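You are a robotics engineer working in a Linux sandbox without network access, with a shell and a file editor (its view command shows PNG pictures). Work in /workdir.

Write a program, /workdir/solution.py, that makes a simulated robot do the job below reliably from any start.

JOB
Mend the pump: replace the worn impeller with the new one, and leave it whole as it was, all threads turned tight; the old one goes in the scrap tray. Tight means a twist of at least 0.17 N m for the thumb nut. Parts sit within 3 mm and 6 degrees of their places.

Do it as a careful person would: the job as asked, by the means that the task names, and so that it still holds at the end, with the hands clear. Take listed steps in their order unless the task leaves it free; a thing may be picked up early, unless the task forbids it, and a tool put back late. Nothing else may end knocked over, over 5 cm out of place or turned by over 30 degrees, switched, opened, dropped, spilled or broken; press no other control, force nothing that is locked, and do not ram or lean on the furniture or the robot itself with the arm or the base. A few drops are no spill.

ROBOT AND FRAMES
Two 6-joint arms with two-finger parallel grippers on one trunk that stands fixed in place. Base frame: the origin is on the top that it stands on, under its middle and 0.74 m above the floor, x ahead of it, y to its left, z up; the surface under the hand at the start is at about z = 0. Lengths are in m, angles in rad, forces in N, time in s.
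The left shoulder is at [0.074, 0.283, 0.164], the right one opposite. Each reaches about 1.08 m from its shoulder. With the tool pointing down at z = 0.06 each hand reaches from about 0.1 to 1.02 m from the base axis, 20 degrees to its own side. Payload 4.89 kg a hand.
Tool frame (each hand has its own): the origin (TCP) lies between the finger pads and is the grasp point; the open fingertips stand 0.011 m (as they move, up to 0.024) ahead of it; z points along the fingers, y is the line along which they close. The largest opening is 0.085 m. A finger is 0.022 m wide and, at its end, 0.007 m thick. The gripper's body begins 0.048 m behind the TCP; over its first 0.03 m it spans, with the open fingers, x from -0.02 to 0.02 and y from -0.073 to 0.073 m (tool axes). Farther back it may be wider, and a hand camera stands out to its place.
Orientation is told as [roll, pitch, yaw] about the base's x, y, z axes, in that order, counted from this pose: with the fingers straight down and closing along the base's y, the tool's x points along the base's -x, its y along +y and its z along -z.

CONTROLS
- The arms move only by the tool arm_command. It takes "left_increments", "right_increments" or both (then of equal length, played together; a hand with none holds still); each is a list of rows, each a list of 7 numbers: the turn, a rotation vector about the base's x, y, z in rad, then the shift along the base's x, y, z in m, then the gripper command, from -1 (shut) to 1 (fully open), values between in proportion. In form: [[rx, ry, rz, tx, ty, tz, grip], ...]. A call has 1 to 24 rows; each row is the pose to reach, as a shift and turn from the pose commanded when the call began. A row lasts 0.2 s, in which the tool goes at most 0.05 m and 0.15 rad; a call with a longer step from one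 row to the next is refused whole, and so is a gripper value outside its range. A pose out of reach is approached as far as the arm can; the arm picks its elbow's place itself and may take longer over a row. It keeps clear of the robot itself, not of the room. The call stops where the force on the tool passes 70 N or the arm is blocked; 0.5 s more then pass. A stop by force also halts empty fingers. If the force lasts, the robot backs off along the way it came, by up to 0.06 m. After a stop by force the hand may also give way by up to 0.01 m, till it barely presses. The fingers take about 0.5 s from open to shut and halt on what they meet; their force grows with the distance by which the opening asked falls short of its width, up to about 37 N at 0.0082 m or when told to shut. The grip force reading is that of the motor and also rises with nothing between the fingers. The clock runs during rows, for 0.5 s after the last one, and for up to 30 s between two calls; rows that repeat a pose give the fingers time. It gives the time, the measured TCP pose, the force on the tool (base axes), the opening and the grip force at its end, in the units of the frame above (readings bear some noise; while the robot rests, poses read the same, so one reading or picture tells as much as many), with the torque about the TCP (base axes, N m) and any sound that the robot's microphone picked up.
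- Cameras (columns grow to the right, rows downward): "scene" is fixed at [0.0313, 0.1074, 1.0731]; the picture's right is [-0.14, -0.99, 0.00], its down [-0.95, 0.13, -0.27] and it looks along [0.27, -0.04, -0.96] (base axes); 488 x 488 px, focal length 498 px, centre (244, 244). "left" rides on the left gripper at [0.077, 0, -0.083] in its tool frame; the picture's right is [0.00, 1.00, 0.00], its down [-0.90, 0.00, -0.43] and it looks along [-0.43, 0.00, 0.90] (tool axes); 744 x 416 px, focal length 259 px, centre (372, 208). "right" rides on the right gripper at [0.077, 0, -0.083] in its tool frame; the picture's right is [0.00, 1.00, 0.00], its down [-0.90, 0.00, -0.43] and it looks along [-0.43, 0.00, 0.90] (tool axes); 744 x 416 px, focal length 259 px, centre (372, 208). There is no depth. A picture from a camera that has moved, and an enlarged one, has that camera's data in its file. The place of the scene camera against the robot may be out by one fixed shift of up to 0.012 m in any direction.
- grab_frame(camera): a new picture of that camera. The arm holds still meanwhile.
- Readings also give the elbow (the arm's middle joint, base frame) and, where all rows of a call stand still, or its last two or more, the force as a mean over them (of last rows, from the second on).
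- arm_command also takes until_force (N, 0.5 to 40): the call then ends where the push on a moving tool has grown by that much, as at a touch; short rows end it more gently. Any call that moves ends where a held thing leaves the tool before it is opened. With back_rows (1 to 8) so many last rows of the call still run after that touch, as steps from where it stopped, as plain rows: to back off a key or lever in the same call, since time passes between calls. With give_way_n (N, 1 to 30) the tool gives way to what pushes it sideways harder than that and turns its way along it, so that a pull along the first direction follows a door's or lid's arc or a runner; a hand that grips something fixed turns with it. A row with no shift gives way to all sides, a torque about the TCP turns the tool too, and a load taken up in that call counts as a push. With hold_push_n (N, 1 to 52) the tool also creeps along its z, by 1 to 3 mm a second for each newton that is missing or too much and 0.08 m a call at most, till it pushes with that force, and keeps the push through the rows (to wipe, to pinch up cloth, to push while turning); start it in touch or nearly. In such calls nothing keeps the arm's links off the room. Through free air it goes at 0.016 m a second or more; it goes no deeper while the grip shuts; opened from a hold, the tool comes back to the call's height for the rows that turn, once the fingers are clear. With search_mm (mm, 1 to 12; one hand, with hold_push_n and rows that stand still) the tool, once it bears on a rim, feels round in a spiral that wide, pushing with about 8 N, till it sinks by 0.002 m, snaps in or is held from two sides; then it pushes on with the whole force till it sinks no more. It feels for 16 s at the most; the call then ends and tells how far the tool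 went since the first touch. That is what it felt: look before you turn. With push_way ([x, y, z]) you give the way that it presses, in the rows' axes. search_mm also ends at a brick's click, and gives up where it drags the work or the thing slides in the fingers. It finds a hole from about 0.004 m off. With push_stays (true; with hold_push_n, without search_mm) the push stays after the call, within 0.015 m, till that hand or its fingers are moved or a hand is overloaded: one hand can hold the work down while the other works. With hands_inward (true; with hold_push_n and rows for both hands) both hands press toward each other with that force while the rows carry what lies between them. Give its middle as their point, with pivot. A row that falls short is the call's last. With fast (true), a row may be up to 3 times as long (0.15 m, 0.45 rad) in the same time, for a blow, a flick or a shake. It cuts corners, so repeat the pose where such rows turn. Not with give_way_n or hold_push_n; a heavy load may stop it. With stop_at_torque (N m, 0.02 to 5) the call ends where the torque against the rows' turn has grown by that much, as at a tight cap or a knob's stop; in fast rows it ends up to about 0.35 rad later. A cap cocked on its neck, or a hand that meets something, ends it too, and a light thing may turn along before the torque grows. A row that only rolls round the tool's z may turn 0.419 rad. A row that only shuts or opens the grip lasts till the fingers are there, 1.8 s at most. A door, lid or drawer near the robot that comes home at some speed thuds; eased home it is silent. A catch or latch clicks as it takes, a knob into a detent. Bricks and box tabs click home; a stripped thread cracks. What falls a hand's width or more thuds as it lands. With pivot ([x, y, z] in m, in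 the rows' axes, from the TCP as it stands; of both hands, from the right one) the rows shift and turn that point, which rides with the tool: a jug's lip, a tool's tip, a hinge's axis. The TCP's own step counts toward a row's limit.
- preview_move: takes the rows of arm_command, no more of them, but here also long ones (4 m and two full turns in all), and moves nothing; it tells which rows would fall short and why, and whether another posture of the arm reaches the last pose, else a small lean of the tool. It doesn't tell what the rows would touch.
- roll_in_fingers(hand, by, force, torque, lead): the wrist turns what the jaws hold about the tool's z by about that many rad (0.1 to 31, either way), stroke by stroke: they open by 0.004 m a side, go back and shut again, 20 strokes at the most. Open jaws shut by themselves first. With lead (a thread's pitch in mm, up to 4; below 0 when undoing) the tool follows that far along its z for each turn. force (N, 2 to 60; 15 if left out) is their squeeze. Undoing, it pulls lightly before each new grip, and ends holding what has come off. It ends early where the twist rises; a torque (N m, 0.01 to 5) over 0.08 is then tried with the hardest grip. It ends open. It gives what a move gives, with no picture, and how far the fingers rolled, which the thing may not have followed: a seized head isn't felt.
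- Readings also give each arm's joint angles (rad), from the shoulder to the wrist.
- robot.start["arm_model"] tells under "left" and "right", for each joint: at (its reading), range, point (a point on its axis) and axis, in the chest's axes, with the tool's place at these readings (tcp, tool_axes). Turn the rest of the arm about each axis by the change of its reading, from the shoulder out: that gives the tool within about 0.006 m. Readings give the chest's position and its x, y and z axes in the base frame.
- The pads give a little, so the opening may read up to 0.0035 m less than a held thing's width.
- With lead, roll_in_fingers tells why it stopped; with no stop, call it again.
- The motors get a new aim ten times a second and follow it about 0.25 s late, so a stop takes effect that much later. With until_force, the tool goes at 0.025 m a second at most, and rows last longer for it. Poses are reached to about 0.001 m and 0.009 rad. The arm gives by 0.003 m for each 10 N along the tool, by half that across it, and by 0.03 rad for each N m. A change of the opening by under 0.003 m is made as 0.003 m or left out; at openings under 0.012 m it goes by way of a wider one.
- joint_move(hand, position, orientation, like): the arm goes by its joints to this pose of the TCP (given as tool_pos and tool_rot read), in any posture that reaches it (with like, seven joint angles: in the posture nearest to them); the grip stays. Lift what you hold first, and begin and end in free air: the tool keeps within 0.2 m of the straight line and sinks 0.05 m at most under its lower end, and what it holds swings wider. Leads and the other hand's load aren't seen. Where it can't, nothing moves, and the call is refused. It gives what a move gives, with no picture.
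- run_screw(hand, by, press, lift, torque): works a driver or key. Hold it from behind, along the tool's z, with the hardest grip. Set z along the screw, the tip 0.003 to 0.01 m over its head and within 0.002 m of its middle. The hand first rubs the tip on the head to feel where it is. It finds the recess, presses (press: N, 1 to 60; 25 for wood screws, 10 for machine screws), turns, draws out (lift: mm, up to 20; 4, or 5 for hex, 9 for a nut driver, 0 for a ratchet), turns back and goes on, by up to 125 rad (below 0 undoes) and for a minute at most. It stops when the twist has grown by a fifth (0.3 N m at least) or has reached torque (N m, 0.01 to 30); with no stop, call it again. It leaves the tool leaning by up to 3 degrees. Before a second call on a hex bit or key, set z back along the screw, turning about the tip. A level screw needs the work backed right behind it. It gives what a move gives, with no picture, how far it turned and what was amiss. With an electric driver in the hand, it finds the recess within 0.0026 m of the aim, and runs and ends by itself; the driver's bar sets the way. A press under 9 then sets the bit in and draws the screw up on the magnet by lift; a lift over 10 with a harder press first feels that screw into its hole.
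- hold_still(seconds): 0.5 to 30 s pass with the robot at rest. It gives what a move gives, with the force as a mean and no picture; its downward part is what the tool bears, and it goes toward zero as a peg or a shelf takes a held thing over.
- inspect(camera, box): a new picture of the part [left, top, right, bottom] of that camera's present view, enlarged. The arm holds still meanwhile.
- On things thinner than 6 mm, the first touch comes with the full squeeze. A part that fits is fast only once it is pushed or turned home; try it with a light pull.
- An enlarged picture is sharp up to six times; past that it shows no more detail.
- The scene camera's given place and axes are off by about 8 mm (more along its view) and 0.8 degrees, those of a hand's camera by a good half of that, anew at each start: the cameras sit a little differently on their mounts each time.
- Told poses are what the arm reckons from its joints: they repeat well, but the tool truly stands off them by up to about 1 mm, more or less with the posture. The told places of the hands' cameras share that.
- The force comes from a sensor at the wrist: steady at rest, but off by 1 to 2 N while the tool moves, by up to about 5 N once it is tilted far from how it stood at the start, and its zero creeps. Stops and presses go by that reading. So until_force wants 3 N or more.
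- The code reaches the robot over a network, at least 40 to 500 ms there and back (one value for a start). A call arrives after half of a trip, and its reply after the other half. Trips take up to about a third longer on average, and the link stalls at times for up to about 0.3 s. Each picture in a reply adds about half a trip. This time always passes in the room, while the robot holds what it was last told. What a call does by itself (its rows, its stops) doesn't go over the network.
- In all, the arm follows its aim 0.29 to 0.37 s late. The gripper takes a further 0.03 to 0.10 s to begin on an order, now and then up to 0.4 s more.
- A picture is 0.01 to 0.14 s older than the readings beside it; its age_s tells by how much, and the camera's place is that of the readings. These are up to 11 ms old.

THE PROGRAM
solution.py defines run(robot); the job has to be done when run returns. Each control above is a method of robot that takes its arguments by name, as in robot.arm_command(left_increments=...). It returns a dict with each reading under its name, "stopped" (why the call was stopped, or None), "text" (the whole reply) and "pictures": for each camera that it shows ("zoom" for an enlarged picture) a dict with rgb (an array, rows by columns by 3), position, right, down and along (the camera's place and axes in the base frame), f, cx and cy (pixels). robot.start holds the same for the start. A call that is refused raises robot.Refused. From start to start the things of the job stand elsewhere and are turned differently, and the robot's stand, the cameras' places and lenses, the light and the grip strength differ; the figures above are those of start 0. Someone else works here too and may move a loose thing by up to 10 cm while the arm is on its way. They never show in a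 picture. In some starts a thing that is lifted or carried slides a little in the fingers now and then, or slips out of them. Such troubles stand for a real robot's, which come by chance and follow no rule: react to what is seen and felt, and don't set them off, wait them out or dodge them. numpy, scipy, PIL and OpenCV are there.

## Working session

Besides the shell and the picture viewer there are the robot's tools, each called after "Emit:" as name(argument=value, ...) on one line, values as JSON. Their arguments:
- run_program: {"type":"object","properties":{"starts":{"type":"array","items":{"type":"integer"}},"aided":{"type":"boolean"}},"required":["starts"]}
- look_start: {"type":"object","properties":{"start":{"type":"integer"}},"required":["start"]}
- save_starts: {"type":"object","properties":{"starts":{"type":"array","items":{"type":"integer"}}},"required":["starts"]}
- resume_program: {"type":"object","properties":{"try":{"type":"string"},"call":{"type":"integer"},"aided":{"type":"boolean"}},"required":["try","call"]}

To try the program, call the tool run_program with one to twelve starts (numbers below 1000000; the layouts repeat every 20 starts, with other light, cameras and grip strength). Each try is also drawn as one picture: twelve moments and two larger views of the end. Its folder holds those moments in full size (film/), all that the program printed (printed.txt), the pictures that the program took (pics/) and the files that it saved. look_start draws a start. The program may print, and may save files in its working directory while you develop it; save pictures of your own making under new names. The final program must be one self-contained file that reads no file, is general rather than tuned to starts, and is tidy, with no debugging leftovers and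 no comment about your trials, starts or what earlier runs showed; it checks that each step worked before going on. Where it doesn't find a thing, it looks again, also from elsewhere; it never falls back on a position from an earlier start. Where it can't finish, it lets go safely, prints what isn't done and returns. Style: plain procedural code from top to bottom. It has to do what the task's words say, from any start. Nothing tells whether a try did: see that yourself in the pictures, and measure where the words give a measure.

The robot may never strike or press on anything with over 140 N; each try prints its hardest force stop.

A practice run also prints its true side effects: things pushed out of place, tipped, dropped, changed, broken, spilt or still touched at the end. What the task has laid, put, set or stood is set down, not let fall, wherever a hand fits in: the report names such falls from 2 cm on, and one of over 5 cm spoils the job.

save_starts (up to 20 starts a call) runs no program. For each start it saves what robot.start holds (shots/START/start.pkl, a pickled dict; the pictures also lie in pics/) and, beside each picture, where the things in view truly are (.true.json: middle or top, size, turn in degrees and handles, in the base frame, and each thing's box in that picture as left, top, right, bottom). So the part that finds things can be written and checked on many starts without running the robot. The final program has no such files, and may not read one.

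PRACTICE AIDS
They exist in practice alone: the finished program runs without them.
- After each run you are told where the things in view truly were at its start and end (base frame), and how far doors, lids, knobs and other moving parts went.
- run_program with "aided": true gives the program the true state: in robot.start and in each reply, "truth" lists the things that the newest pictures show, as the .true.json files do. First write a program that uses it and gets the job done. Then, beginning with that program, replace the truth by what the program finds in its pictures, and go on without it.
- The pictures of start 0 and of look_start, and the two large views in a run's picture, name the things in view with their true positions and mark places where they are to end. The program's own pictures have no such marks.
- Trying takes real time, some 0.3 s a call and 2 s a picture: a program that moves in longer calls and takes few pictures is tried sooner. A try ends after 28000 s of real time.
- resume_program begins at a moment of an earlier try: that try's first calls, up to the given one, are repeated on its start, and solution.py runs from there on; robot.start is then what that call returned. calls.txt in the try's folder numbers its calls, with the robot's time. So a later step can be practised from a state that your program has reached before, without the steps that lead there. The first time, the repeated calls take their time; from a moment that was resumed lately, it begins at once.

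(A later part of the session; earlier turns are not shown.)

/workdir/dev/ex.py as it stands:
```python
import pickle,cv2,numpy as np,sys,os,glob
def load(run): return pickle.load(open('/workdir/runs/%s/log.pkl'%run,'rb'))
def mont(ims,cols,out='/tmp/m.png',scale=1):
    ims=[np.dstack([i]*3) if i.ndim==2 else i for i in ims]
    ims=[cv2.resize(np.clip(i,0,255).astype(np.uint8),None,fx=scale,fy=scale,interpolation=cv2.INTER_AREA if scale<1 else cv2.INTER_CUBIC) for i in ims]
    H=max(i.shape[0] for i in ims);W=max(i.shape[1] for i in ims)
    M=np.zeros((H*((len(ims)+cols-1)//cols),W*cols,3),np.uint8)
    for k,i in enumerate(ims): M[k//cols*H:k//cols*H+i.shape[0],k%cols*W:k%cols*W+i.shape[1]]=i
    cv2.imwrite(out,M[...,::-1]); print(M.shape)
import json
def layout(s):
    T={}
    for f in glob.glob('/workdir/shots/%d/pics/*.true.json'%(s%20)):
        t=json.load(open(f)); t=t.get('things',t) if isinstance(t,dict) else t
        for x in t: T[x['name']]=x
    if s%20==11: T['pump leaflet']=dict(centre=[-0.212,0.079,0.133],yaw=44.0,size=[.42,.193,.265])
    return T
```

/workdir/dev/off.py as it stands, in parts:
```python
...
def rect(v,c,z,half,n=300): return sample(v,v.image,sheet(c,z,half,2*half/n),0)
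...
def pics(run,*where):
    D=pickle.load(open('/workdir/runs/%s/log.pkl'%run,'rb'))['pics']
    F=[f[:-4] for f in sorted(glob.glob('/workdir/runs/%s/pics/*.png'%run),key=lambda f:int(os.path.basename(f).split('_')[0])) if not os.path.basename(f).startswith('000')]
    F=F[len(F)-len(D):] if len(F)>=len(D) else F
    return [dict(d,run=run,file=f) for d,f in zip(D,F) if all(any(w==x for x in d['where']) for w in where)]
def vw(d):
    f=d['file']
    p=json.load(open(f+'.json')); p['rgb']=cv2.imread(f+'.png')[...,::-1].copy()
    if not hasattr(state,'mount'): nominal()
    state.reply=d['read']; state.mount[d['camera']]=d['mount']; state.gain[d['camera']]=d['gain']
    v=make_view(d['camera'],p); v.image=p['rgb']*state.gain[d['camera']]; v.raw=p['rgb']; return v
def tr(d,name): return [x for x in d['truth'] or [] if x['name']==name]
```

```bash
cd /workdir/runs; awk '$1>=80 && $1<=92 || $1>=172 && $1<=196 || $1>=228 && $1<=240' 021_start16/printed.txt | grep -v "locate\| pull 0" | cut -c1-210 | sed 's/  */ /g'
```

```text
 80 114.7 call right 4 [ 0.4168 -0.0576 0.3795] [ 1.4 -1.1 -0.3] [0.14 0.2 0.05] 0.0352 (remove_strainer hold_and_pull move)
 81 116.4 call right 3 [ 0.416 -0.0581 0.2543] [ 1. -0.7 -0.4] [0.1 0.15 0.04] 0.0352 (remove_strainer hold_and_pull move)
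 82 117.9 call right 3 [ 0.3877 -0.008 0.1382] [ 1.6 -0.8 -0.2] [0.1 0.21 0.08] 0.0352 (remove_strainer hold_and_pull move)
 83 119.4 call right 11 [ 0.3857 -0.004 0.129 ] [ 2.3 -1.1 -0.8] [0.13 0.25 0.07] 0.0352 stopped in row 6 (right hand): the force on the tool changed by as muc (hold_and_pull feel_to shift)
 84 121.3 call right 1 [ 0.3859 -0.0041 0.1295] [ 2.6 -0.6 -1.6] [0.11 0.19 0.02] 0.0352 (remove_strainer hold_and_pull jaws)
 85 122.4 call right 1 [ 0.3874 -0.0087 0.1375] [ 4.4 -1.1 -2.7] [ 0.06 0.13 -0.05] 0.0352 (remove_strainer hold_and_pull move)
 86 123.4 call right 3 [ 0.4158 -0.057 0.2544] [ 1.2 -0.5 -1.2] [0.12 0.19 0.07] 0.0352 (remove_strainer hold_and_pull move)
 87 124.9 call right 3 [ 0.4168 -0.0578 0.3804] [ 1.4 -0.9 -0.7] [0.13 0.22 0.06] 0.0352 (remove_strainer hold_and_pull move)
 88 126.4 call right 24 [ 0.4762 -0.4632 0.4829] [ 0.1 -0.5 0. ] [0.08 0.03 0. ] 0.0352 (hold_and_pull rest move)
 89 132.1 call right 4 [ 0.4503 -0.5192 0.4999] [0.3 0. 0. ] [0. 0.07 0.01] 0.0352 (hold_and_pull rest move)
 90 133.9 call left 1 [0.3219 0.0187 0.2142] [-0.3 0.1 0.2] [-0.03 -0.05 0.03] 0.0424 (remove_strainer let_go jaws)
 91 135.2 call left 3 [0.3219 0.0188 0.2594] [ 0.1 0. -0.4] [0. 0.02 0. ] 0.0424 (remove_strainer let_go shift)
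 92 136.7 call left 1 [0.322 0.0187 0.2593] [ 0.3 0.3 -0.4] [-0.05 0.04 0. ] 0.0852 (remove_strainer inspect_pump jaws)
 172 250.4 call left 3 [ 0.3945 -0.011 0.135 ] [-0.1 0.1 0.4] [-0.08 -0.08 -0.02] 0.0352 (remove_strainer hold_and_pull move)
 173 251.9 call left 11 [ 0.3834 -0.0005 0.11 ] [-0.7 0.1 -0.5] [-0.04 -0.1 -0.07] 0.0352 (hold_and_pull feel_to shift)
 174 255.0 call left 1 [0.3843 0.0009 0.1099] [2.4 4.7 3.6] [ 0.09 0.21 -0.63] 0.0132 (remove_strainer hold_and_pull jaws)
 175 256.2 call right 1 [0.3216 0.017 0.2146] [ 0.1 -0.4 3.3] [0.01 0.09 0.04] 0.03 (hold_and_pull pull_off jaws)
 176 258.1 call right 1 [0.3214 0.0169 0.2146] [-0.4 -0.5 0.2] [-0.08 0.15 0.06] 0.03 (hold_and_pull pull_off shift)
 177 259.2 call right 1 [0.3213 0.0168 0.2146] [ 0.6 -0.2 -5.3] [0.03 0.1 0.12] 0.03 (hold_and_pull pull_off shift)
 178 260.3 call right 1 [0.3212 0.0168 0.2146] [ 0.7 -1.1 -11.5] [0.14 0.04 0.14] 0.03 (hold_and_pull pull_off shift)
 179 261.4 call right 1 [0.3211 0.0165 0.2146] [ 0.6 -1.2 -14.8] [0.15 0.03 0.15] 0.03 (hold_and_pull pull_off shift)
 180 262.5 call right 1 [0.3211 0.0164 0.2146] [ 0.5 -3.7 -19.9] [0.05 0.07 0.14] 0.03 (hold_and_pull pull_off shift)
 181 263.6 call right 1 [0.3212 0.0161 0.2148] [ 0.5 -3.7 -22.2] [-0.05 0.1 0.17] 0.03 (hold_and_pull pull_off shift)
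 182 264.7 call right 1 [0.3213 0.0157 0.2152] [ 0.5 -3.2 -24. ] [-0.16 0.12 0.16] 0.03 (hold_and_pull pull_off shift)
 183 265.7 call right 1 [0.3215 0.0159 0.2161] [ 1.2 -3.8 -26.5] [-0.2 0.21 0.14] 0.03 (hold_and_pull pull_off shift)
 184 266.8 call right 1 [0.3222 0.0166 0.2278] [ 0.2 -4.3 -2.5] [-0.06 0. 0.05] 0.03 (hold_and_pull pull_off shift)
 184 266.8 HEARD pop
 185 267.8 call right 9 [0.3224 0.0165 0.2386] [ 0. -3.2 -1.8] [-0.05 0.03 0.02] 0.03 (lift feel_to shift)
 186 269.7 call left 1 [0.3832 0.0001 0.1097] [-0.2 0.3 -0.4] [-0.05 -0.04 -0.02] 0.0352 (remove_strainer hold_and_pull jaws)
 187 271.0 call left 1 [ 0.3945 -0.0117 0.1339] [-0.6 0.1 -0.4] [-0.02 -0.07 -0.07] 0.0352 (remove_strainer hold_and_pull move)
 188 272.1 call left 3 [ 0.4482 -0.0631 0.2419] [-0.5 0.1 -0.4] [-0.03 -0.07 -0.05] 0.0352 (remove_strainer hold_and_pull move)
 189 273.6 call left 4 [ 0.4483 -0.0634 0.3796] [-0.4 -0.1 0.1] [-0.03 -0.09 -0.07] 0.0352 (remove_strainer hold_and_pull move)
 190 275.3 call left 24 [0.5056 0.43 0.4767] [ 0.1 -0.5 0. ] [0.07 0.02 0.01] 0.0352 (hold_and_pull rest move)
 191 281.0 call left 6 [0.4502 0.5204 0.5 ] [-0.3 -0.5 0. ] [ 0.08 -0.04 0.02] 0.0352 (hold_and_pull rest move)
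 192 283.0 call right 1 [0.3213 0.0166 0.2372] [-0.1 -0.2 0.2] [ 0.03 -0.03 0.01] 0.0424 (remove_strainer let_go jaws)
 193 284.5 call right 3 [0.3213 0.0168 0.2827] [ 0.4 -0.1 -0.2] [0.02 0.05 0. ] 0.0424 (remove_strainer let_go shift)
 194 286.0 call left 1 [0.4504 0.5203 0.4999] [-0.1 -0.5 0.1] [ 0.08 -0.02 0.01] 0.0852 (remove_strainer inspect_pump jaws)
 195 287.3 call right 3 [0.3215 0.0171 0.3804] [ 0.5 -0.4 -0.2] [0.06 0.06 0.01] 0.0424 (rest rise move)
 196 288.8 call right 15 [ 0.4496 -0.5208 0.4997] [0.3 0. 0. ] [0. 0.05 0.01] 0.0424 (find rest move)
 228 335.3 call right 4 [ 0.4176 -0.061 0.3806] [ 1.7 -1. -0.3] [0.13 0.23 0.08] 0.0352 (remove_strainer hold_and_pull move)
 229 336.9 call right 3 [ 0.4182 -0.0618 0.2536] [ 1.8 -0.7 -0.5] [0.11 0.26 0.1 ] 0.0352 (remove_strainer hold_and_pull move)
 230 338.4 call right 3 [ 0.3877 -0.013 0.139 ] [ 3.4 -1.6 0.6] [0.12 0.23 0.05] 0.0352 (remove_strainer hold_and_pull move)
 231 339.9 call right 11 [ 0.3876 -0.0111 0.1341] [ 3.8 -0.7 -2.8] [0.05 0.15 0. ] 0.0352 stopped in row 4 (right hand): the force on the tool changed by as muc (hold_and_pull feel_to shift)
 232 341.4 call right 1 [ 0.3877 -0.0111 0.1346] [ 3.9 -1.1 -3. ] [ 0.08 0.15 -0.01] 0.0352 (remove_strainer hold_and_pull jaws)
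 233 342.5 call right 1 [ 0.388 -0.0127 0.1371] [ 4.9 0. -2.7] [ 0.09 0.17 -0.04] 0.0352 (remove_strainer hold_and_pull move)
 234 343.6 call right 3 [ 0.4166 -0.0622 0.2551] [ 1.4 -1.1 -0.8] [0.15 0.23 0.05] 0.0352 (remove_strainer hold_and_pull move)
 235 345.0 call right 3 [ 0.418 -0.0616 0.38 ] [ 1.4 -0.9 -0.6] [0.12 0.21 0.06] 0.0352 (remove_strainer hold_and_pull move)
 236 346.5 call right 24 [ 0.475 -0.4623 0.4838] [ 0.1 -0.6 0.1] [0.07 0.02 0. ] 0.0352 (hold_and_pull rest move)
 237 352.2 call right 4 [ 0.45 -0.5204 0.4991] [ 0.2 -0.1 0. ] [0.02 0.03 0.02] 0.0352 (hold_and_pull rest move)
 238 353.9 call left 1 [0.3214 0.0139 0.2139] [ 0.2 -0.6 0.5] [0.07 0.04 0.04] 0.0424 (remove_strainer let_go jaws)
 239 355.1 call left 3 [0.3211 0.0139 0.2586] [-0.1 -0.5 -0.5] [ 0.08 -0.01 0. ] 0.0424 (remove_strainer let_go shift)
 240 356.6 call right 1 [ 0.4502 -0.5202 0.499 ] [ 0.3 -0.3 0.2] [0.05 0.05 0.02] 0.0852 (remove_strainer inspect_pump jaws)
```

```bash
cd /workdir/runs; grep -v "locate" 020_start11/printed.txt | cut -c1-230 | sed 's/  */ /g' | head -50; cd ../dev; cat t5.py t12.py | head -70
```

```text
 0 0.0 ===== find the things
 7 13.3 TRUE roof cooler pump (0.18 -0.088 0.083) 83 0
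 7 13.3 TRUE new impeller (-0.104 -0.227 0.021) -150 0
 7 13.3 TRUE pump cover (0.186 -0.089 0.159) 83 0
 7 13.3 TRUE thumb nut (0.182 -0.124 0.167) 83 0
 7 13.3 TRUE thumb nut (0.191 -0.053 0.167) 83 0
 7 13.3 TRUE pump strainer (0.186 -0.089 0.167) 83 0
 7 13.3 TRUE scrap (0.156 0.165 0.004) 33 None
 29 40.7 ===== take off the strainer
 34 52.3 TRUE teapot crown (0.382 0.028 0.018) 51 0
 37 55.7 TRUE scrap tray (0.156 0.165 0.011) 33 0
 49 66.0 mount left 4 0.161 0.269 [ 1.4278 -2.8748 -0.0152 4.7839 -8.5077 -0.5612]
 49 66.0 spout 0.629 172
 49 66.0 pump [ 0.1865 -0.0888] 82
 59 88.5 preview right hand would fall short: row 5, 6, 7, 8, 9, 10, 11, 12, 13, 14, 15, 16, 17, 18, 19, 20, 21, 22, 23, 24 (row 5: the arm would meet the other arm; short by 0.061 m and 
 60 88.5 preview right hand would fall short: row 4, 5, 6, 7, 8, 9, 10, 11, 12, 13, 14, 15, 16, 17, 18, 19, 20, 21, 22, 23, 24 (row 4: the arm would meet the other arm; short by 0.01 m an
 61 88.5 preview right hand would fall short: row 5, 6, 7, 8, 9, 10, 11, 12, 13, 14, 15, 16, 17, 18, 19, 20, 21, 22, 23, 24 (row 5: the arm would meet the other arm; short by 0.08 m and 0
 83 109.6 mount left 4 0.1705 0.4391 [ 0.5426 0.0375 1.105 -4.6762 0.0458 -0.628 ]
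 83 109.6 spout 0.6329 172.5
 83 109.6 pump [ 0.1863 -0.0889] 82.5
 93 127.0 preview right hand would fall short: row 5, 6, 7, 8, 9, 10, 11, 12, 13, 14, 15, 16, 17, 18, 19, 20, 21, 22, 23, 24 (row 5: the arm would meet the other arm; short by 0.059 m and 
 94 127.0 preview right hand would fall short: row 4, 5, 6, 7, 8, 9, 10, 11, 12, 13, 14, 15, 16, 17, 18, 19, 20, 21, 22, 23, 24 (row 4: the arm would meet the other arm; short by 0.01 m an
 95 127.0 preview right hand would fall short: row 5, 6, 7, 8, 9, 10, 11, 12, 13, 14, 15, 16, 17, 18, 19, 20, 21, 22, 23, 24 (row 5: the arm would meet the other arm; short by 0.079 m and 
 119 157.9 mount right 4 0.2237 1.029 [ 1.2522 -1.1004 -0.4667 5.458 4.4075 -4.474 ]
 119 157.9 spout 0.5934 173
 119 157.9 pump [ 0.1863 -0.0891] 83
 149 203.3 mount left 4 0.1096 0.3578 [ 1.2522 -0.5192 -1.1742 -1.2293 2.3147 5.9689]
 149 203.3 spout 0.6311 172
 149 203.3 pump [ 0.1865 -0.0889] 82
 159 220.0 preview right hand would fall short: row 6, 7, 8, 9, 10, 11, 12, 14, 15, 16, 17, 18, 19, 20, 21, 22, 23, 24 (row 6: the arm can't take that pose from this posture; short by 0.077
 160 220.0 preview right hand would fall short: row 4, 5, 6, 7, 8, 9, 10, 11, 12, 13, 14, 15, 16, 17, 18, 19, 20, 21, 22, 23, 24 (row 4: the arm would meet the other arm; short by 0.004 m a
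 161 220.0 preview right hand would fall short: row 5, 6, 7, 8, 9, 10, 11, 12, 13, 14, 15, 16, 17, 18, 19, 20, 21, 22, 23, 24 (row 5: the arm would meet the other arm; short by 0.08 m and 0
 185 250.9 mount right 4 0.1672 1.517 [-0.2276 -0.1882 0.6361 -0.5691 0.7915 -1.4236]
 185 250.9 spout 0.6052 173.5
 185 250.9 pump [ 0.1866 -0.0891] 83.5
Traceback (most recent call last):
 File "solution.py", line 1315, in run
 step(*things)
 ~~~~^^^^^^^^^
 File "solution.py", line 1020, in remove_strainer
 raise Trouble("the strainer did not come off")
<run_path>.Trouble: the strainer did not come off
Stopped: the strainer did not come off. Not done: take off the strainer; measure the pump; undo the first nut; undo the second nut; lift off the cover; put the worn impeller in the scrap tray; fit the new impeller; put the cover b
END 192 264.1
from off import *
for r in surveys()+['013_start11','014_start8','014_start3']:
    L=load(r); T={**layout(int(r.split('start')[1])),**truth(L[:11])}; nominal(); t=time.time()
    V=[mk(l) for l in L if l['tag'] in('survey','scene')]
    P=read_table(V); s2=state.scores.copy(); s2[np.linalg.norm(table_sheet(0)[...,:2]-P[2],axis=2)<0.05]=0
    lf=T.get('pump leaflet',dict(centre=[.277,.01,.133],yaw=93)); c=state.leaflet[[0,1,4,5]].mean(0); d=state.leaflet[0]-state.leaflet[4]
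    print(r,'leaf',np.round((c-lf['centre'])[:2]*1000),round(np.degrees(wrap(np.arctan2(d[1],d[0])-np.radians(lf['yaw']-90)))),end='')
    for p,n in zip(P,('pump strainer','scrap','new impeller')): print('',np.round((p-T[n].get('centre',T[n].get('top'))[:2])*1000),end='')
    print(' or %.2f %.2f'%(state.score,s2.max()),end=' ')
    NOTES.clear(); h,m,N=cal(L,'strainer',STRAINER_RIM,'pump strainer',0.185); sc=np.round([n[2] for n in NOTES[:-1]],2)
    sp=locate_spout([mk(l) for l in L if l['tag']=='strainer'],m[0]); s=state.scores; s2=np.roll(s,-np.argmax(s))[40:-40].max()
    print('strainer',np.round((m[0]-N[0])[:2]*1000,1),sc,'spout %.2f %.2f'%(s.max(),s2),None if sp is None else round(np.degrees(wrap(sp-np.radians(T['pump strainer']['yaw']+90))),1),' %.1fs'%(time.time()-t))
from off import *
import off
off.rest=lambda h:None; off.can_go=lambda *a:True
for r in surveys():
    L=load(r); T=truth(L[:11]); nominal()
    V=[mk(l) for l in L if l['tag'] in('survey','scene')]
    P=read_table(V)
    state.pump=SimpleNamespace(xy=P[0],heading=np.radians(T['pump strainer']['yaw']),closed=True); state.tray=SimpleNamespace(name='tray',xy=P[1])
    new=SimpleNamespace(name='new impeller',xy=P[2]); state.aside=[new]
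    st=SimpleNamespace(name='strainer',seat=.131,hold=.083); t=time.time()
    h,pull,pinch=plan_pull(st); o=OTHER[h]
    print(r[-2:],np.round(P[0],2),'σ',round(np.degrees(wrap(state.pump.heading+np.pi/2))),h,'cost %.4f'%NOTES[-1][1],'room %.3f gap %.3f'%(room(o,pinch,False),gap(arm_balls(o,pinch),arm_balls(h,pull))),'lean',np.round(pinch[2],2)[:2],'tw %.2f'%(pinch[1]-neutral_yaw(o,pinch[0])),end=' ')
    hh=hands_by_reach(P[0])[0]
    for part,hand in ((st,h),(SimpleNamespace(name='nut',hold=.04),hh),(SimpleNamespace(name='nut',hold=.04),hh),(SimpleNamespace(name='cover',hold=.03),hh),(SimpleNamespace(name='new',hold=.04),'left')):
        S=free_spots(hand,part); got=None
        for k,xy in enumerate(S):
            poses = [upright(xy, part.hold, neutral_yaw(hand, xy) + turn) for turn in np.linspace(-2.4, 2.4, 7)]
            if min(room(hand, pose) for pose in poses) >= 0.03: got=xy; break
        print(hand[0],None if got is None else np.round(got,2),'%d/%d'%(k,len(S)),end=' ')
        if got is not None: part.xy=got; state.aside.append(part)
    print('%.1fs'%(time.time()-t))
    im=np.dstack([state.bare*120]*3).astype(np.uint8).copy()
    px=lambda p:(int((p[1]+0.9)/0.005),int((p[0]+0.6)/0.005))
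    for p,c,rr in [(state.pump.xy,(255,255,255),11),(state.tray.xy,(255,0,0),14),(arm_base('left'),(255,0,255),14),(arm_base('right'),(255,0,255),14)]+[(q.xy,{'s':(0,100,255),'n':(255,255,0),'c':(0,0,0)}[q.name[0]] if q.name[:3]!='new' else (255,128,0),{'s':11,'n':3,'c':8}[q.name[0]]) for q in state.aside]: cv2.circle(im,px(p),rr,c,-1)
    cv2.polylines(im,[np.array([px(state.leaflet[k]) for k in (0,1,5,4)])],True,(0,255,255))
    globals().setdefault('IMS',[]).append(im[::-1,::-1][40:320])
mont(IMS,5)
```

View /workdir/runs/020_start11/film.png

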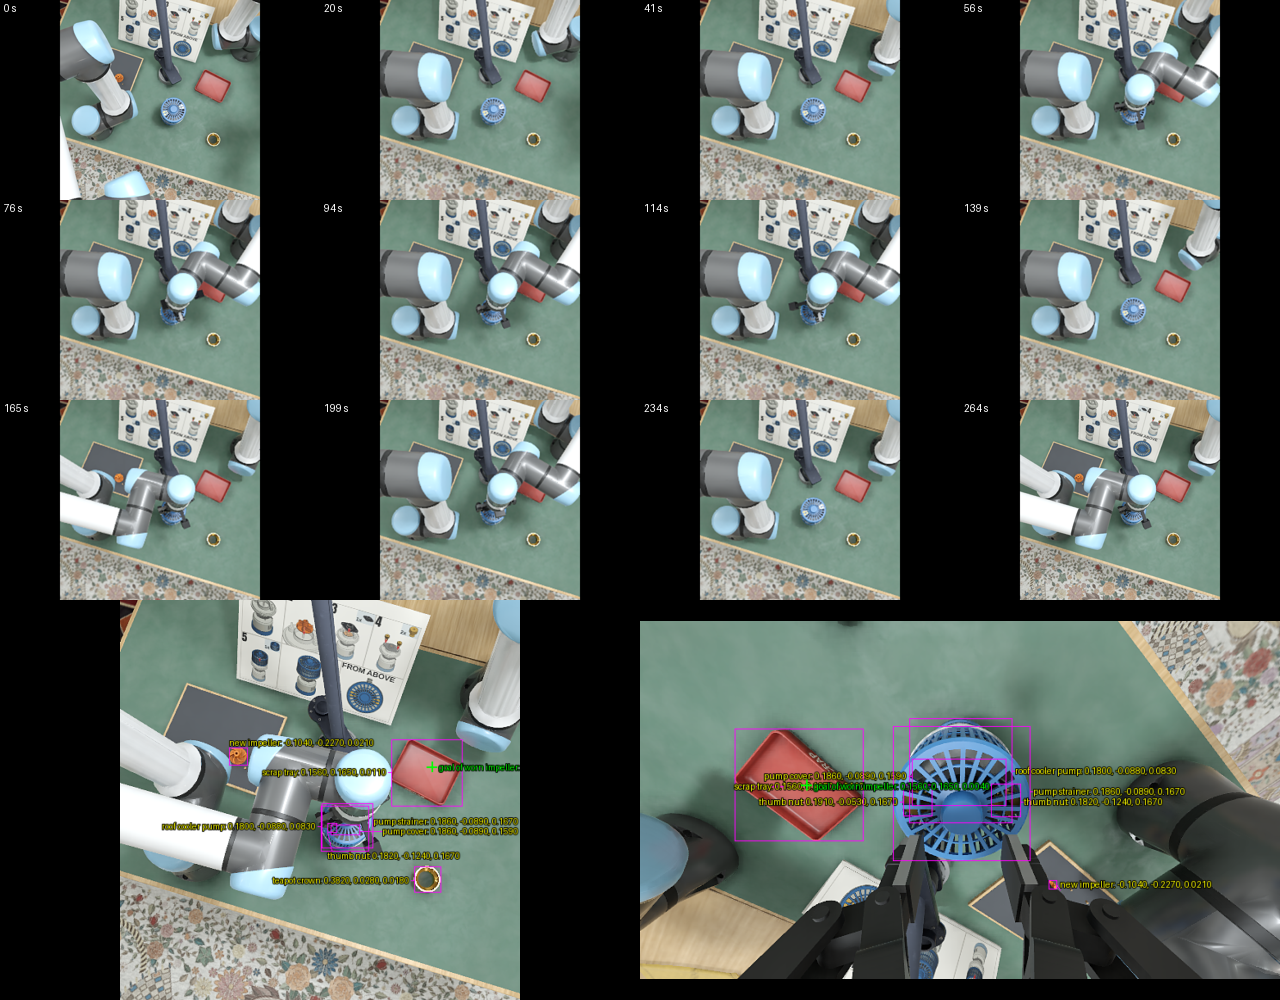

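```bash
cd /workdir/runs; for s in 2 10; do echo == $s; sed -n '/measure the pump/,$p' 020_start$s/printed.txt | grep -v "TRUE\|^  File\|^    [a-z~]" | cut -c1-150 | sed 's/  */ /g' | head -52 | cut -d' ' -f2,4- | paste - - ; done; echo; sed -n '/fit the new/,$p' 020_start19/printed.txt | grep -v "locate\|^  File\|^    [a-z~]" | cut -c1-170 | sed 's/  */ /g' | head -40
```

```text
== 2
112 ===== measure the pump	117 locate FLANGE 0.8334 [0.1386 0.089 0.129 ]
141 locate NUT_FACE 1.556 [0.1618 0.1168 0.18 ]	141 locate NUT_FACE 1.466 [0.1212 0.06 0.18 ]
141 locate NUT_FACE 1.465 [0.1212 0.0599 0.18 ]	141 locate NUT_FACE 1.555 [0.1619 0.1169 0.18 ]
141 locate NUT_FACE 1.454 [0.1638 0.117 0.18 ]	141 locate NUT_FACE 1.447 [0.123 0.0596 0.18 ]
141 locate NUT_FACE 1.448 [0.1232 0.0596 0.18 ]	141 locate NUT_FACE 1.454 [0.1637 0.1171 0.18 ]
141 locate NUT_FACE 1.517 [0.1628 0.1154 0.18 ]	141 locate NUT_FACE 0.4694 [0.1108 0.0742 0.18 ]
141 locate NUT_FACE 1.496 [0.1648 0.1182 0.18 ]	141 locate NUT_FACE 0.3134 [0.1176 0.0738 0.18 ]
141 locate NUT_FACE 1.667 [0.1626 0.1166 0.18 ]	141 locate NUT_FACE 1.331 [0.123 0.0598 0.18 ]
141 locate NUT_FACE 1.332 [0.123 0.0599 0.18 ]	141 locate NUT_FACE 1.667 [0.1626 0.1165 0.18 ]
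141 locate NUT_FACE 1.599 [0.1626 0.1182 0.18 ]	141 locate NUT_FACE 0.4589 [0.1148 0.08 0.18 ]
141 locate NUT_FACE 1.569 [0.123 0.061 0.18 ]	141 locate NUT_FACE 1.413 [0.1626 0.1176 0.18 ]
141 locate NUT_FACE 1.57 [0.123 0.061 0.18 ]	141 locate NUT_FACE 1.413 [0.1627 0.1176 0.18 ]
141 locate NUT_FACE 1.729 [0.122 0.0618 0.18 ]	141 locate NUT_FACE 1.354 [0.1618 0.118 0.18 ]
141 locate NUT_FACE 1.729 [0.1219 0.0617 0.18 ]	141 locate NUT_FACE 1.355 [0.1617 0.1179 0.18 ]
141 mount left 10 0.05368 0.1888 [ 0.7216 0.2571 -7.3272 16.3119 -2.0394 -16.6239]	141 pump [0.143 0.0888] -124.3
148 locate FLANGE 0.8057 [0.144 0.0886 0.129 ]	164 locate NUT_FACE 1.467 [0.1218 0.0552 0.18 ]
164 locate NUT_FACE 0.7857 [0.165 0.1174 0.18 ]	164 locate NUT_FACE 1.564 [0.1198 0.0608 0.18 ]
164 locate NUT_FACE 1.472 [0.163 0.1228 0.18 ]	164 locate NUT_FACE 1.565 [0.1198 0.0606 0.18 ]
164 locate NUT_FACE 1.472 [0.163 0.1227 0.18 ]	164 locate NUT_FACE 1.712 [0.116 0.055 0.18 ]
164 locate NUT_FACE 1.663 [0.1598 0.1188 0.18 ]	164 locate NUT_FACE 1.713 [0.1159 0.055 0.18 ]
164 locate NUT_FACE 1.663 [0.1597 0.1187 0.18 ]	164 locate NUT_FACE 1.654 [0.1686 0.1216 0.18 ]
164 locate NUT_FACE 1.485 [0.1248 0.058 0.18 ]	164 locate NUT_FACE 1.484 [0.1249 0.0579 0.18 ]
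164 locate NUT_FACE 1.654 [0.1687 0.1216 0.18 ]	164 locate NUT_FACE 1.779 [0.167 0.1186 0.18 ]
164 locate NUT_FACE 1.628 [0.1226 0.055 0.18 ]	164 locate NUT_FACE 1.627 [0.1226 0.0548 0.18 ]
164 locate NUT_FACE 1.778 [0.167 0.1185 0.18 ]	168 locate FLANGE 0.8097 [0.1438 0.089 0.129 ]
184 locate NUT_FACE 1.458 [0.1218 0.0554 0.18 ]	184 locate NUT_FACE 0.7683 [0.1648 0.1176 0.18 ]
== 10
110 ===== measure the pump	115 locate FLANGE 0.8808 [0.1986 0.0456 0.129 ]
139 locate NUT_FACE 1.303 [0.1668 0.032 0.18 ]	139 locate NUT_FACE 1.12 [0.2318 0.0624 0.18 ]
139 locate NUT_FACE 1.304 [0.1669 0.0321 0.18 ]	139 locate NUT_FACE 1.12 [0.2319 0.0624 0.18 ]
139 locate NUT_FACE 1.178 [0.1686 0.0326 0.18 ]	139 locate NUT_FACE 0.8063 [0.2318 0.0638 0.18 ]
139 locate NUT_FACE 1.329 [0.232 0.0632 0.18 ]	139 locate NUT_FACE 0.7711 [0.1672 0.0332 0.18 ]
139 locate NUT_FACE 1.37 [0.2318 0.0636 0.18 ]	139 locate NUT_FACE 0.2417 [0.1688 0.0466 0.18 ]
139 locate NUT_FACE 1.513 [0.1676 0.032 0.18 ]	139 locate NUT_FACE 1.349 [0.2314 0.062 0.18 ]
139 locate NUT_FACE 1.513 [0.1678 0.0321 0.18 ]	139 locate NUT_FACE 1.35 [0.2315 0.0619 0.18 ]
139 locate NUT_FACE 1.408 [0.231 0.0628 0.18 ]	139 locate NUT_FACE 0.4119 [0.1654 0.0506 0.18 ]
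139 locate NUT_FACE 1.488 [0.2306 0.0636 0.18 ]	139 locate NUT_FACE 1.386 [0.1668 0.0336 0.18 ]
139 locate NUT_FACE 1.386 [0.167 0.0335 0.18 ]	139 locate NUT_FACE 1.487 [0.2307 0.0635 0.18 ]
139 locate NUT_FACE 1.506 [0.1668 0.0334 0.18 ]	139 locate NUT_FACE 1.023 [0.2314 0.0644 0.18 ]
139 locate NUT_FACE 1.507 [0.1669 0.0333 0.18 ]	139 locate NUT_FACE 1.023 [0.2314 0.0644 0.18 ]
143 locate FLANGE 0.8797 [0.1984 0.0458 0.129 ]	167 locate NUT_FACE 1.317 [0.167 0.032 0.18 ]
167 locate NUT_FACE 1.28 [0.2318 0.0624 0.18 ]	167 locate NUT_FACE 1.317 [0.167 0.0319 0.18 ]
167 locate NUT_FACE 1.28 [0.2318 0.0623 0.18 ]	167 locate NUT_FACE 1.179 [0.1686 0.0328 0.18 ]
167 locate NUT_FACE 0.9383 [0.2318 0.0636 0.18 ]	167 locate NUT_FACE 1.321 [0.232 0.0632 0.18 ]
167 locate NUT_FACE 0.7838 [0.1672 0.0332 0.18 ]	167 locate NUT_FACE 1.356 [0.2318 0.0636 0.18 ]
167 locate NUT_FACE 0.2421 [0.1682 0.0466 0.18 ]	167 locate NUT_FACE 1.457 [0.1676 0.032 0.18 ]
167 locate NUT_FACE 1.362 [0.2314 0.0618 0.18 ]	167 locate NUT_FACE 1.456 [0.1675 0.0318 0.18 ]
167 locate NUT_FACE 1.36 [0.2314 0.0619 0.18 ]	167 locate NUT_FACE 1.42 [0.231 0.063 0.18 ]
167 locate NUT_FACE 0.4055 [0.1656 0.0508 0.18 ]	167 locate NUT_FACE 1.489 [0.2304 0.0636 0.18 ]
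167 locate NUT_FACE 1.387 [0.1666 0.0336 0.18 ]	167 locate NUT_FACE 1.386 [0.1668 0.0337 0.18 ]
167 locate NUT_FACE 1.487 [0.2305 0.0635 0.18 ]	167 locate NUT_FACE 1.486 [0.1666 0.0336 0.18 ]
167 locate NUT_FACE 1.051 [0.231 0.0644 0.18 ]	167 locate NUT_FACE 1.485 [0.1668 0.0334 0.18 ]
167 locate NUT_FACE 1.051 [0.2311 0.0643 0.18 ]	171 locate FLANGE 0.8802 [0.1988 0.0452 0.129 ]

 556 752.9 ===== fit the new impeller
 557 752.9 preview right hand would fall short: row 12, 13, 14, 15, 16, 17, 18 (row 12: the arm would meet the other arm; short by 0.058 m and 0.262 rad; no clear postur
 558 752.9 preview right hand would fall short: row 12, 13, 14, 15, 16, 17, 18 (row 12: the arm would meet the other arm; short by 0.035 m and 0.105 rad; no clear postur
 559 752.9 preview right hand would fall short: row 12, 13, 14, 15, 16, 17, 18 (row 12: the arm would meet the other arm; short by 0.032 m and 0.087 rad; no clear postur
 560 752.9 preview right hand would fall short: row 12, 13, 14, 15, 16, 17, 18 (row 12: the arm would meet the other arm; short by 0.029 m and 0.175 rad; no clear postur
 561 752.9 preview right hand would fall short: row 12, 13, 14, 15, 16, 17, 18 (row 12: the arm would meet the other arm; short by 0.029 m and 0.035 rad; no clear postur
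 562 752.9 preview right hand would fall short: row 12, 13, 14, 15, 16, 17, 18 (row 12: the arm would meet the other arm; short by 0.03 m and 0.14 rad; no clear posture 
 569 765.3 TRUE worn impeller (0.369 -0.197 0.016) -101 0
 572 768.1 TRUE new impeller (0.128 0.196 0.012) -153 0
 576 772.2 TRUE new impeller (0.122 0.195 0.012) -153 0
 603 801.8 preview right hand would fall short: row 12, 13, 14, 15, 16, 17, 18 (row 12: the arm would meet the other arm; short by 0.059 m and 0.0 rad; no clear posture 
 604 801.8 preview right hand would fall short: row 12, 13, 14, 15, 16, 17, 18 (row 12: the arm would meet the other arm; short by 0.051 m and 0.017 rad; no clear postur
 605 801.8 preview right hand would fall short: row 12, 13, 14, 15, 16, 17, 18 (row 12: the arm would meet the other arm; short by 0.03 m and 0.105 rad; no clear posture
 606 801.8 preview right hand would fall short: row 12, 13, 14, 15, 16, 17, 18 (row 12: the arm would meet the other arm; short by 0.027 m and 0.017 rad; no clear postur
 607 801.8 preview right hand would fall short: row 12, 13, 14, 15, 16, 17, 18 (row 12: the arm would meet the other arm; short by 0.028 m and 0.035 rad; no clear postur
 608 801.8 preview right hand would fall short: row 12, 13, 14, 15, 16, 17, 18 (row 12: the arm would meet the other arm; short by 0.026 m and 0.122 rad; no clear postur
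 616 811.9 preview right hand would fall short: row 12, 13, 14, 15, 16, 17, 18 (row 12: the arm would meet the other arm; short by 0.07 m and 0.035 rad; no clear posture
 617 811.9 preview right hand would fall short: row 12, 13, 14, 15, 16, 17, 18 (row 12: the arm would meet the other arm; short by 0.07 m and 0.244 rad; no clear posture
 618 811.9 preview right hand would fall short: row 12, 13, 14, 15, 16, 17, 18 (row 12: the arm would meet the other arm; short by 0.108 m and 0.017 rad; no clear postur
 619 811.9 preview right hand would fall short: row 12, 13, 14, 15, 16, 17, 18 (row 12: the arm would meet the other arm; short by 0.067 m and 0.087 rad; no clear postur
 620 811.9 preview right hand would fall short: row 12, 13, 14, 15, 16, 17, 18 (row 12: the arm would meet the other arm; short by 0.066 m and 0.279 rad; no clear postur
 621 811.9 preview right hand would fall short: row 12, 13, 14, 15, 16, 17, 18 (row 12: the arm would meet the other arm; short by 0.066 m and 0.14 rad; no clear posture
 633 824.8 pinpoint [0.1228 0.1942 0.0237] [0. 0.]
 640 830.4 pinpoint [0.1229 0.1941 0.0029] [0. 0.]
 640 830.4 tilt [0.1228 0.1942 0.0237] [0.1229 0.1941 0.0029] [-0.005 0.005]
 650 846.9 preview right hand would fall short: row 12, 13, 14, 15, 16, 17, 18 (row 12: the arm would meet the other arm; short by 0.075 m and 0.262 rad; no clear postur
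 651 846.9 preview right hand would fall short: row 12, 13, 14, 15, 16, 17, 18 (row 12: the arm would meet the other arm; short by 0.077 m and 0.035 rad; no clear postur
 652 846.9 preview right hand would fall short: row 12, 13, 14, 15, 16, 17, 18 (row 12: the arm would meet the other arm; short by 0.111 m and 0.017 rad; no clear postur
 653 846.9 preview right hand would fall short: row 12, 13, 14, 15, 16, 17, 18 (row 12: the arm would meet the other arm; short by 0.07 m and 0.087 rad; no clear posture
 654 846.9 preview right hand would fall short: row 12, 13, 14, 15, 16, 17, 18 (row 12: the arm would meet the other arm; short by 0.068 m and 0.279 rad; no clear postur
 655 846.9 preview right hand would fall short: row 12, 13, 14, 15, 16, 17, 18 (row 12: the arm would meet the other arm; short by 0.069 m and 0.14 rad; no clear posture
 667 860.4 pinpoint [0.1227 0.1942 0.0236] [0. 0.]
 674 866.0 pinpoint [0.1229 0.1943 0.0032] [0. 0.]
 674 866.0 tilt [0.1227 0.1942 0.0236] [0.1229 0.1943 0.0032] [-0.01 -0.005]
 685 883.5 preview right hand would fall short: row 12, 13, 14, 15, 16, 17, 18 (row 12: the arm would meet the other arm; short by 0.077 m and 0.035 rad; no clear postur
 686 883.5 preview right hand would fall short: row 12, 13, 14, 15, 16, 17, 18 (row 12: the arm would meet the other arm; short by 0.075 m and 0.262 rad; no clear postur
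 687 883.5 preview right hand would fall short: row 12, 13, 14, 15, 16, 17, 18 (row 12: the arm would meet the other arm; short by 0.076 m and 0.209 rad; no clear postur
 688 883.5 preview right hand would fall short: row 12, 13, 14, 15, 16, 17, 18 (row 12: the arm would meet the other arm; short by 0.111 m and 0.017 rad; no clear postur
 689 883.5 preview right hand would fall short: row 12, 13, 14, 15, 16, 17, 18 (row 12: the arm would meet the other arm; short by 0.068 m and 0.279 rad; no clear postur
 690 883.5 preview right hand would fall short: row 12, 13, 14, 15, 16, 17, 18 (row 12: the arm would meet the other arm; short by 0.07 m and 0.087 rad; no clear posture
```

```bash
cd /workdir/dev; python3 - <<'E'
from off import *
for k,v in layout(0).items(): print(k,{a:b for a,b in v.items() if a not in('box','name')})
P=[d for d in pics('020_start2','calibrate','views_from')][:8]+[d for d in pics('020_start10','calibrate','views_from')][:8]
ims=[]
for d in P:
    v=vw(d); c=tr(d,'pump cover') 
    c=np.array(c[0]['centre']) if c else c0; c0=c
    ims.append(rect(v,c,0.18,0.06,240))
mont(ims,8,scale=.7)
E
```

```text
roof cooler pump {'centre': [0.213, 0.062, 0.083], 'size': [0.108, 0.121, 0.166], 'yaw': -113.0, 'tilt': 0, 'foot_top_z': [0.0, 0.166]}
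new impeller {'centre': [0.296, 0.264, 0.021], 'size': [0.044, 0.042, 0.024], 'yaw': -8.0, 'tilt': 0, 'foot_top_z': [0.009, 0.033]}
pump cover {'centre': [0.207, 0.064, 0.159], 'size': [0.09, 0.056, 0.018], 'yaw': -113.0, 'tilt': 0, 'foot_top_z': [0.15, 0.168]}
thumb nut {'centre': [0.194, 0.031, 0.167], 'size': [0.023, 0.023, 0.026], 'yaw': -113.0, 'tilt': 0, 'foot_top_z': [0.154, 0.18]}
pump strainer {'centre': [0.207, 0.064, 0.167], 'size': [0.106, 0.106, 0.072], 'yaw': -113.0, 'tilt': 0, 'foot_top_z': [0.131, 0.203]}
scrap {'top': [0.257, -0.187, 0.004], 'size': [0.144, 0.114], 'yaw': -104.0}
pump leaflet {'centre': [0.577, 0.187, 0.133], 'size': [0.42, 0.193, 0.265], 'yaw': -91.0, 'tilt': 0, 'foot_top_z': [0.0, 0.265]}
(338, 1352, 3)
```

View /tmp/m.png

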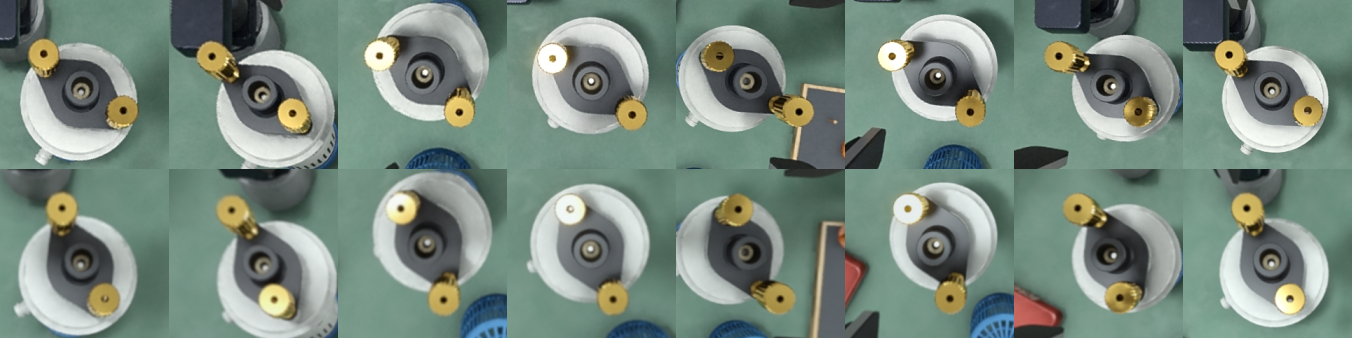

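```bash
cd /workdir/runs; head -4 020_start19/printed.txt | cut -c1-100; sed -n '/fit the new/,$p' 020_start19/printed.txt | grep -v "preview right\|^  File\|^    [a-z~]" | cut -c1-190 | sed 's/  */ /g' | head -50; sed -n '640,650p' 020_start19/calls.txt
```

```text
   0    0.0 ===== find the things
   7   12.9       TRUE roof cooler pump (0.288 0.074 0.083) -98 0
   7   12.9       TRUE new impeller (0.18 0.206 0.017) -151 17
   7   12.9       TRUE pump cover (0.282 0.075 0.159) -98 0
 556 752.9 ===== fit the new impeller
 569 765.3 TRUE worn impeller (0.369 -0.197 0.016) -101 0
 569 765.3 locate IMPELLER_DISC 0.7388 [0.1782 0.2048 0.033 ]
 572 768.1 TRUE new impeller (0.128 0.196 0.012) -153 0
 572 768.1 locate HUB_FACE 0.3306 [0.1782 0.217 0.033 ]
 576 772.2 TRUE new impeller (0.122 0.195 0.012) -153 0
 576 772.2 locate HUB_FACE 0.464 [0.159 0.2162 0.033 ]
 580 777.1 locate HUB_FACE 0.4274 [0.1612 0.1864 0.033 ]
 584 781.1 locate HUB_FACE 0.1541 [0.1842 0.225 0.033 ]
 588 784.7 locate HUB_FACE 0.2754 [0.1862 0.214 0.033 ]
 592 788.7 locate HUB_FACE 0.09739 [0.1574 0.2104 0.033 ]
 596 791.9 locate HUB_FACE 0.5836 [0.1596 0.198 0.033 ]
 600 795.8 locate HUB_FACE 0.3 [0.175 0.225 0.033]
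 613 807.7 locate IMPELLER_DISC 0 [0.191 0.2132 0.033 ]
 614 807.7 locate IMPELLER_DISC 0.8814 [0.1246 0.1908 0.033 ]
 626 818.1 locate IMPELLER_DISC 0.8243 [0.1204 0.1904 0.033 ]
 629 820.9 locate HUB_FACE 1.403 [0.119 0.1906 0.033 ]
 633 824.8 locate HUB_FACE 1.477 [0.1264 0.1974 0.033 ]
 633 824.8 pinpoint [0.1228 0.1942 0.0237] [0. 0.]
 636 826.4 locate IMPELLER_DISC 0.9969 [0.1232 0.1944 0.0037]
 640 830.4 locate IMPELLER_DISC 0.9967 [0.1226 0.1938 0.0037]
 640 830.4 pinpoint [0.1229 0.1941 0.0029] [0. 0.]
 640 830.4 tilt [0.1228 0.1942 0.0237] [0.1229 0.1941 0.0029] [-0.005 0.005]
 660 853.6 locate IMPELLER_DISC 0.8787 [0.1203 0.1905 0.033 ]
 663 856.3 locate HUB_FACE 1.391 [0.1189 0.1905 0.033 ]
 667 860.4 locate HUB_FACE 1.492 [0.1263 0.1975 0.033 ]
 667 860.4 pinpoint [0.1227 0.1942 0.0236] [0. 0.]
 670 861.9 locate IMPELLER_DISC 0.9974 [0.1231 0.1944 0.0036]
 674 866.0 locate IMPELLER_DISC 0.9979 [0.1227 0.1942 0.0036]
 674 866.0 pinpoint [0.1229 0.1943 0.0032] [0. 0.]
 674 866.0 tilt [0.1227 0.1942 0.0236] [0.1229 0.1943 0.0032] [-0.01 -0.005]
 696 890.2 locate IMPELLER_DISC 0.8826 [0.1196 0.1904 0.033 ]
 699 893.0 locate HUB_FACE 1.354 [0.119 0.1902 0.033 ]
 703 897.0 locate HUB_FACE 1.5 [0.1264 0.1972 0.033 ]
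 703 897.0 pinpoint [0.1229 0.194 0.0236] [0. 0.]
 706 898.6 locate IMPELLER_DISC 0.9973 [0.1229 0.1944 0.0036]
 710 902.5 locate IMPELLER_DISC 0.9984 [0.1227 0.1938 0.0036]
 710 902.5 pinpoint [0.1228 0.1941 0.003 ] [0. 0.]
 710 902.5 tilt [0.1229 0.194 0.0236] [0.1228 0.1941 0.003 ] [ 0.0049 -0.0051]
 731 926.4 locate IMPELLER_DISC 0.8848 [0.1204 0.1901 0.033 ]
 734 929.2 locate HUB_FACE 1.39 [0.119 0.1903 0.033 ]
 738 933.1 locate HUB_FACE 1.485 [0.1262 0.1973 0.033 ]
 738 933.1 pinpoint [0.1227 0.194 0.0236] [0. 0.]
 741 934.6 locate IMPELLER_DISC 0.9974 [0.1231 0.1944 0.0036]
 745 938.8 locate IMPELLER_DISC 0.9979 [0.1227 0.194 0.0036]
 745 938.8 pinpoint [0.1229 0.1942 0.003 ] [0. 0.]
 745 938.8 tilt [0.1227 0.194 0.0236] [0.1229 0.1942 0.003 ] [-0.0099 -0.0101]
Traceback (most recent call last):
<run_path>.Trouble: the new impeller could not be picked up
640 830.5 s inspect
641 832.2 s arm_command
642 833.2 s arm_command
643 834.2 s arm_command
644 835.3 s arm_command
645 838.2 s arm_command
646 839.2 s arm_command
647 840.7 s arm_command
648 842.9 s arm_command
649 846.9 s arm_command
650 847.1 s preview_move
```

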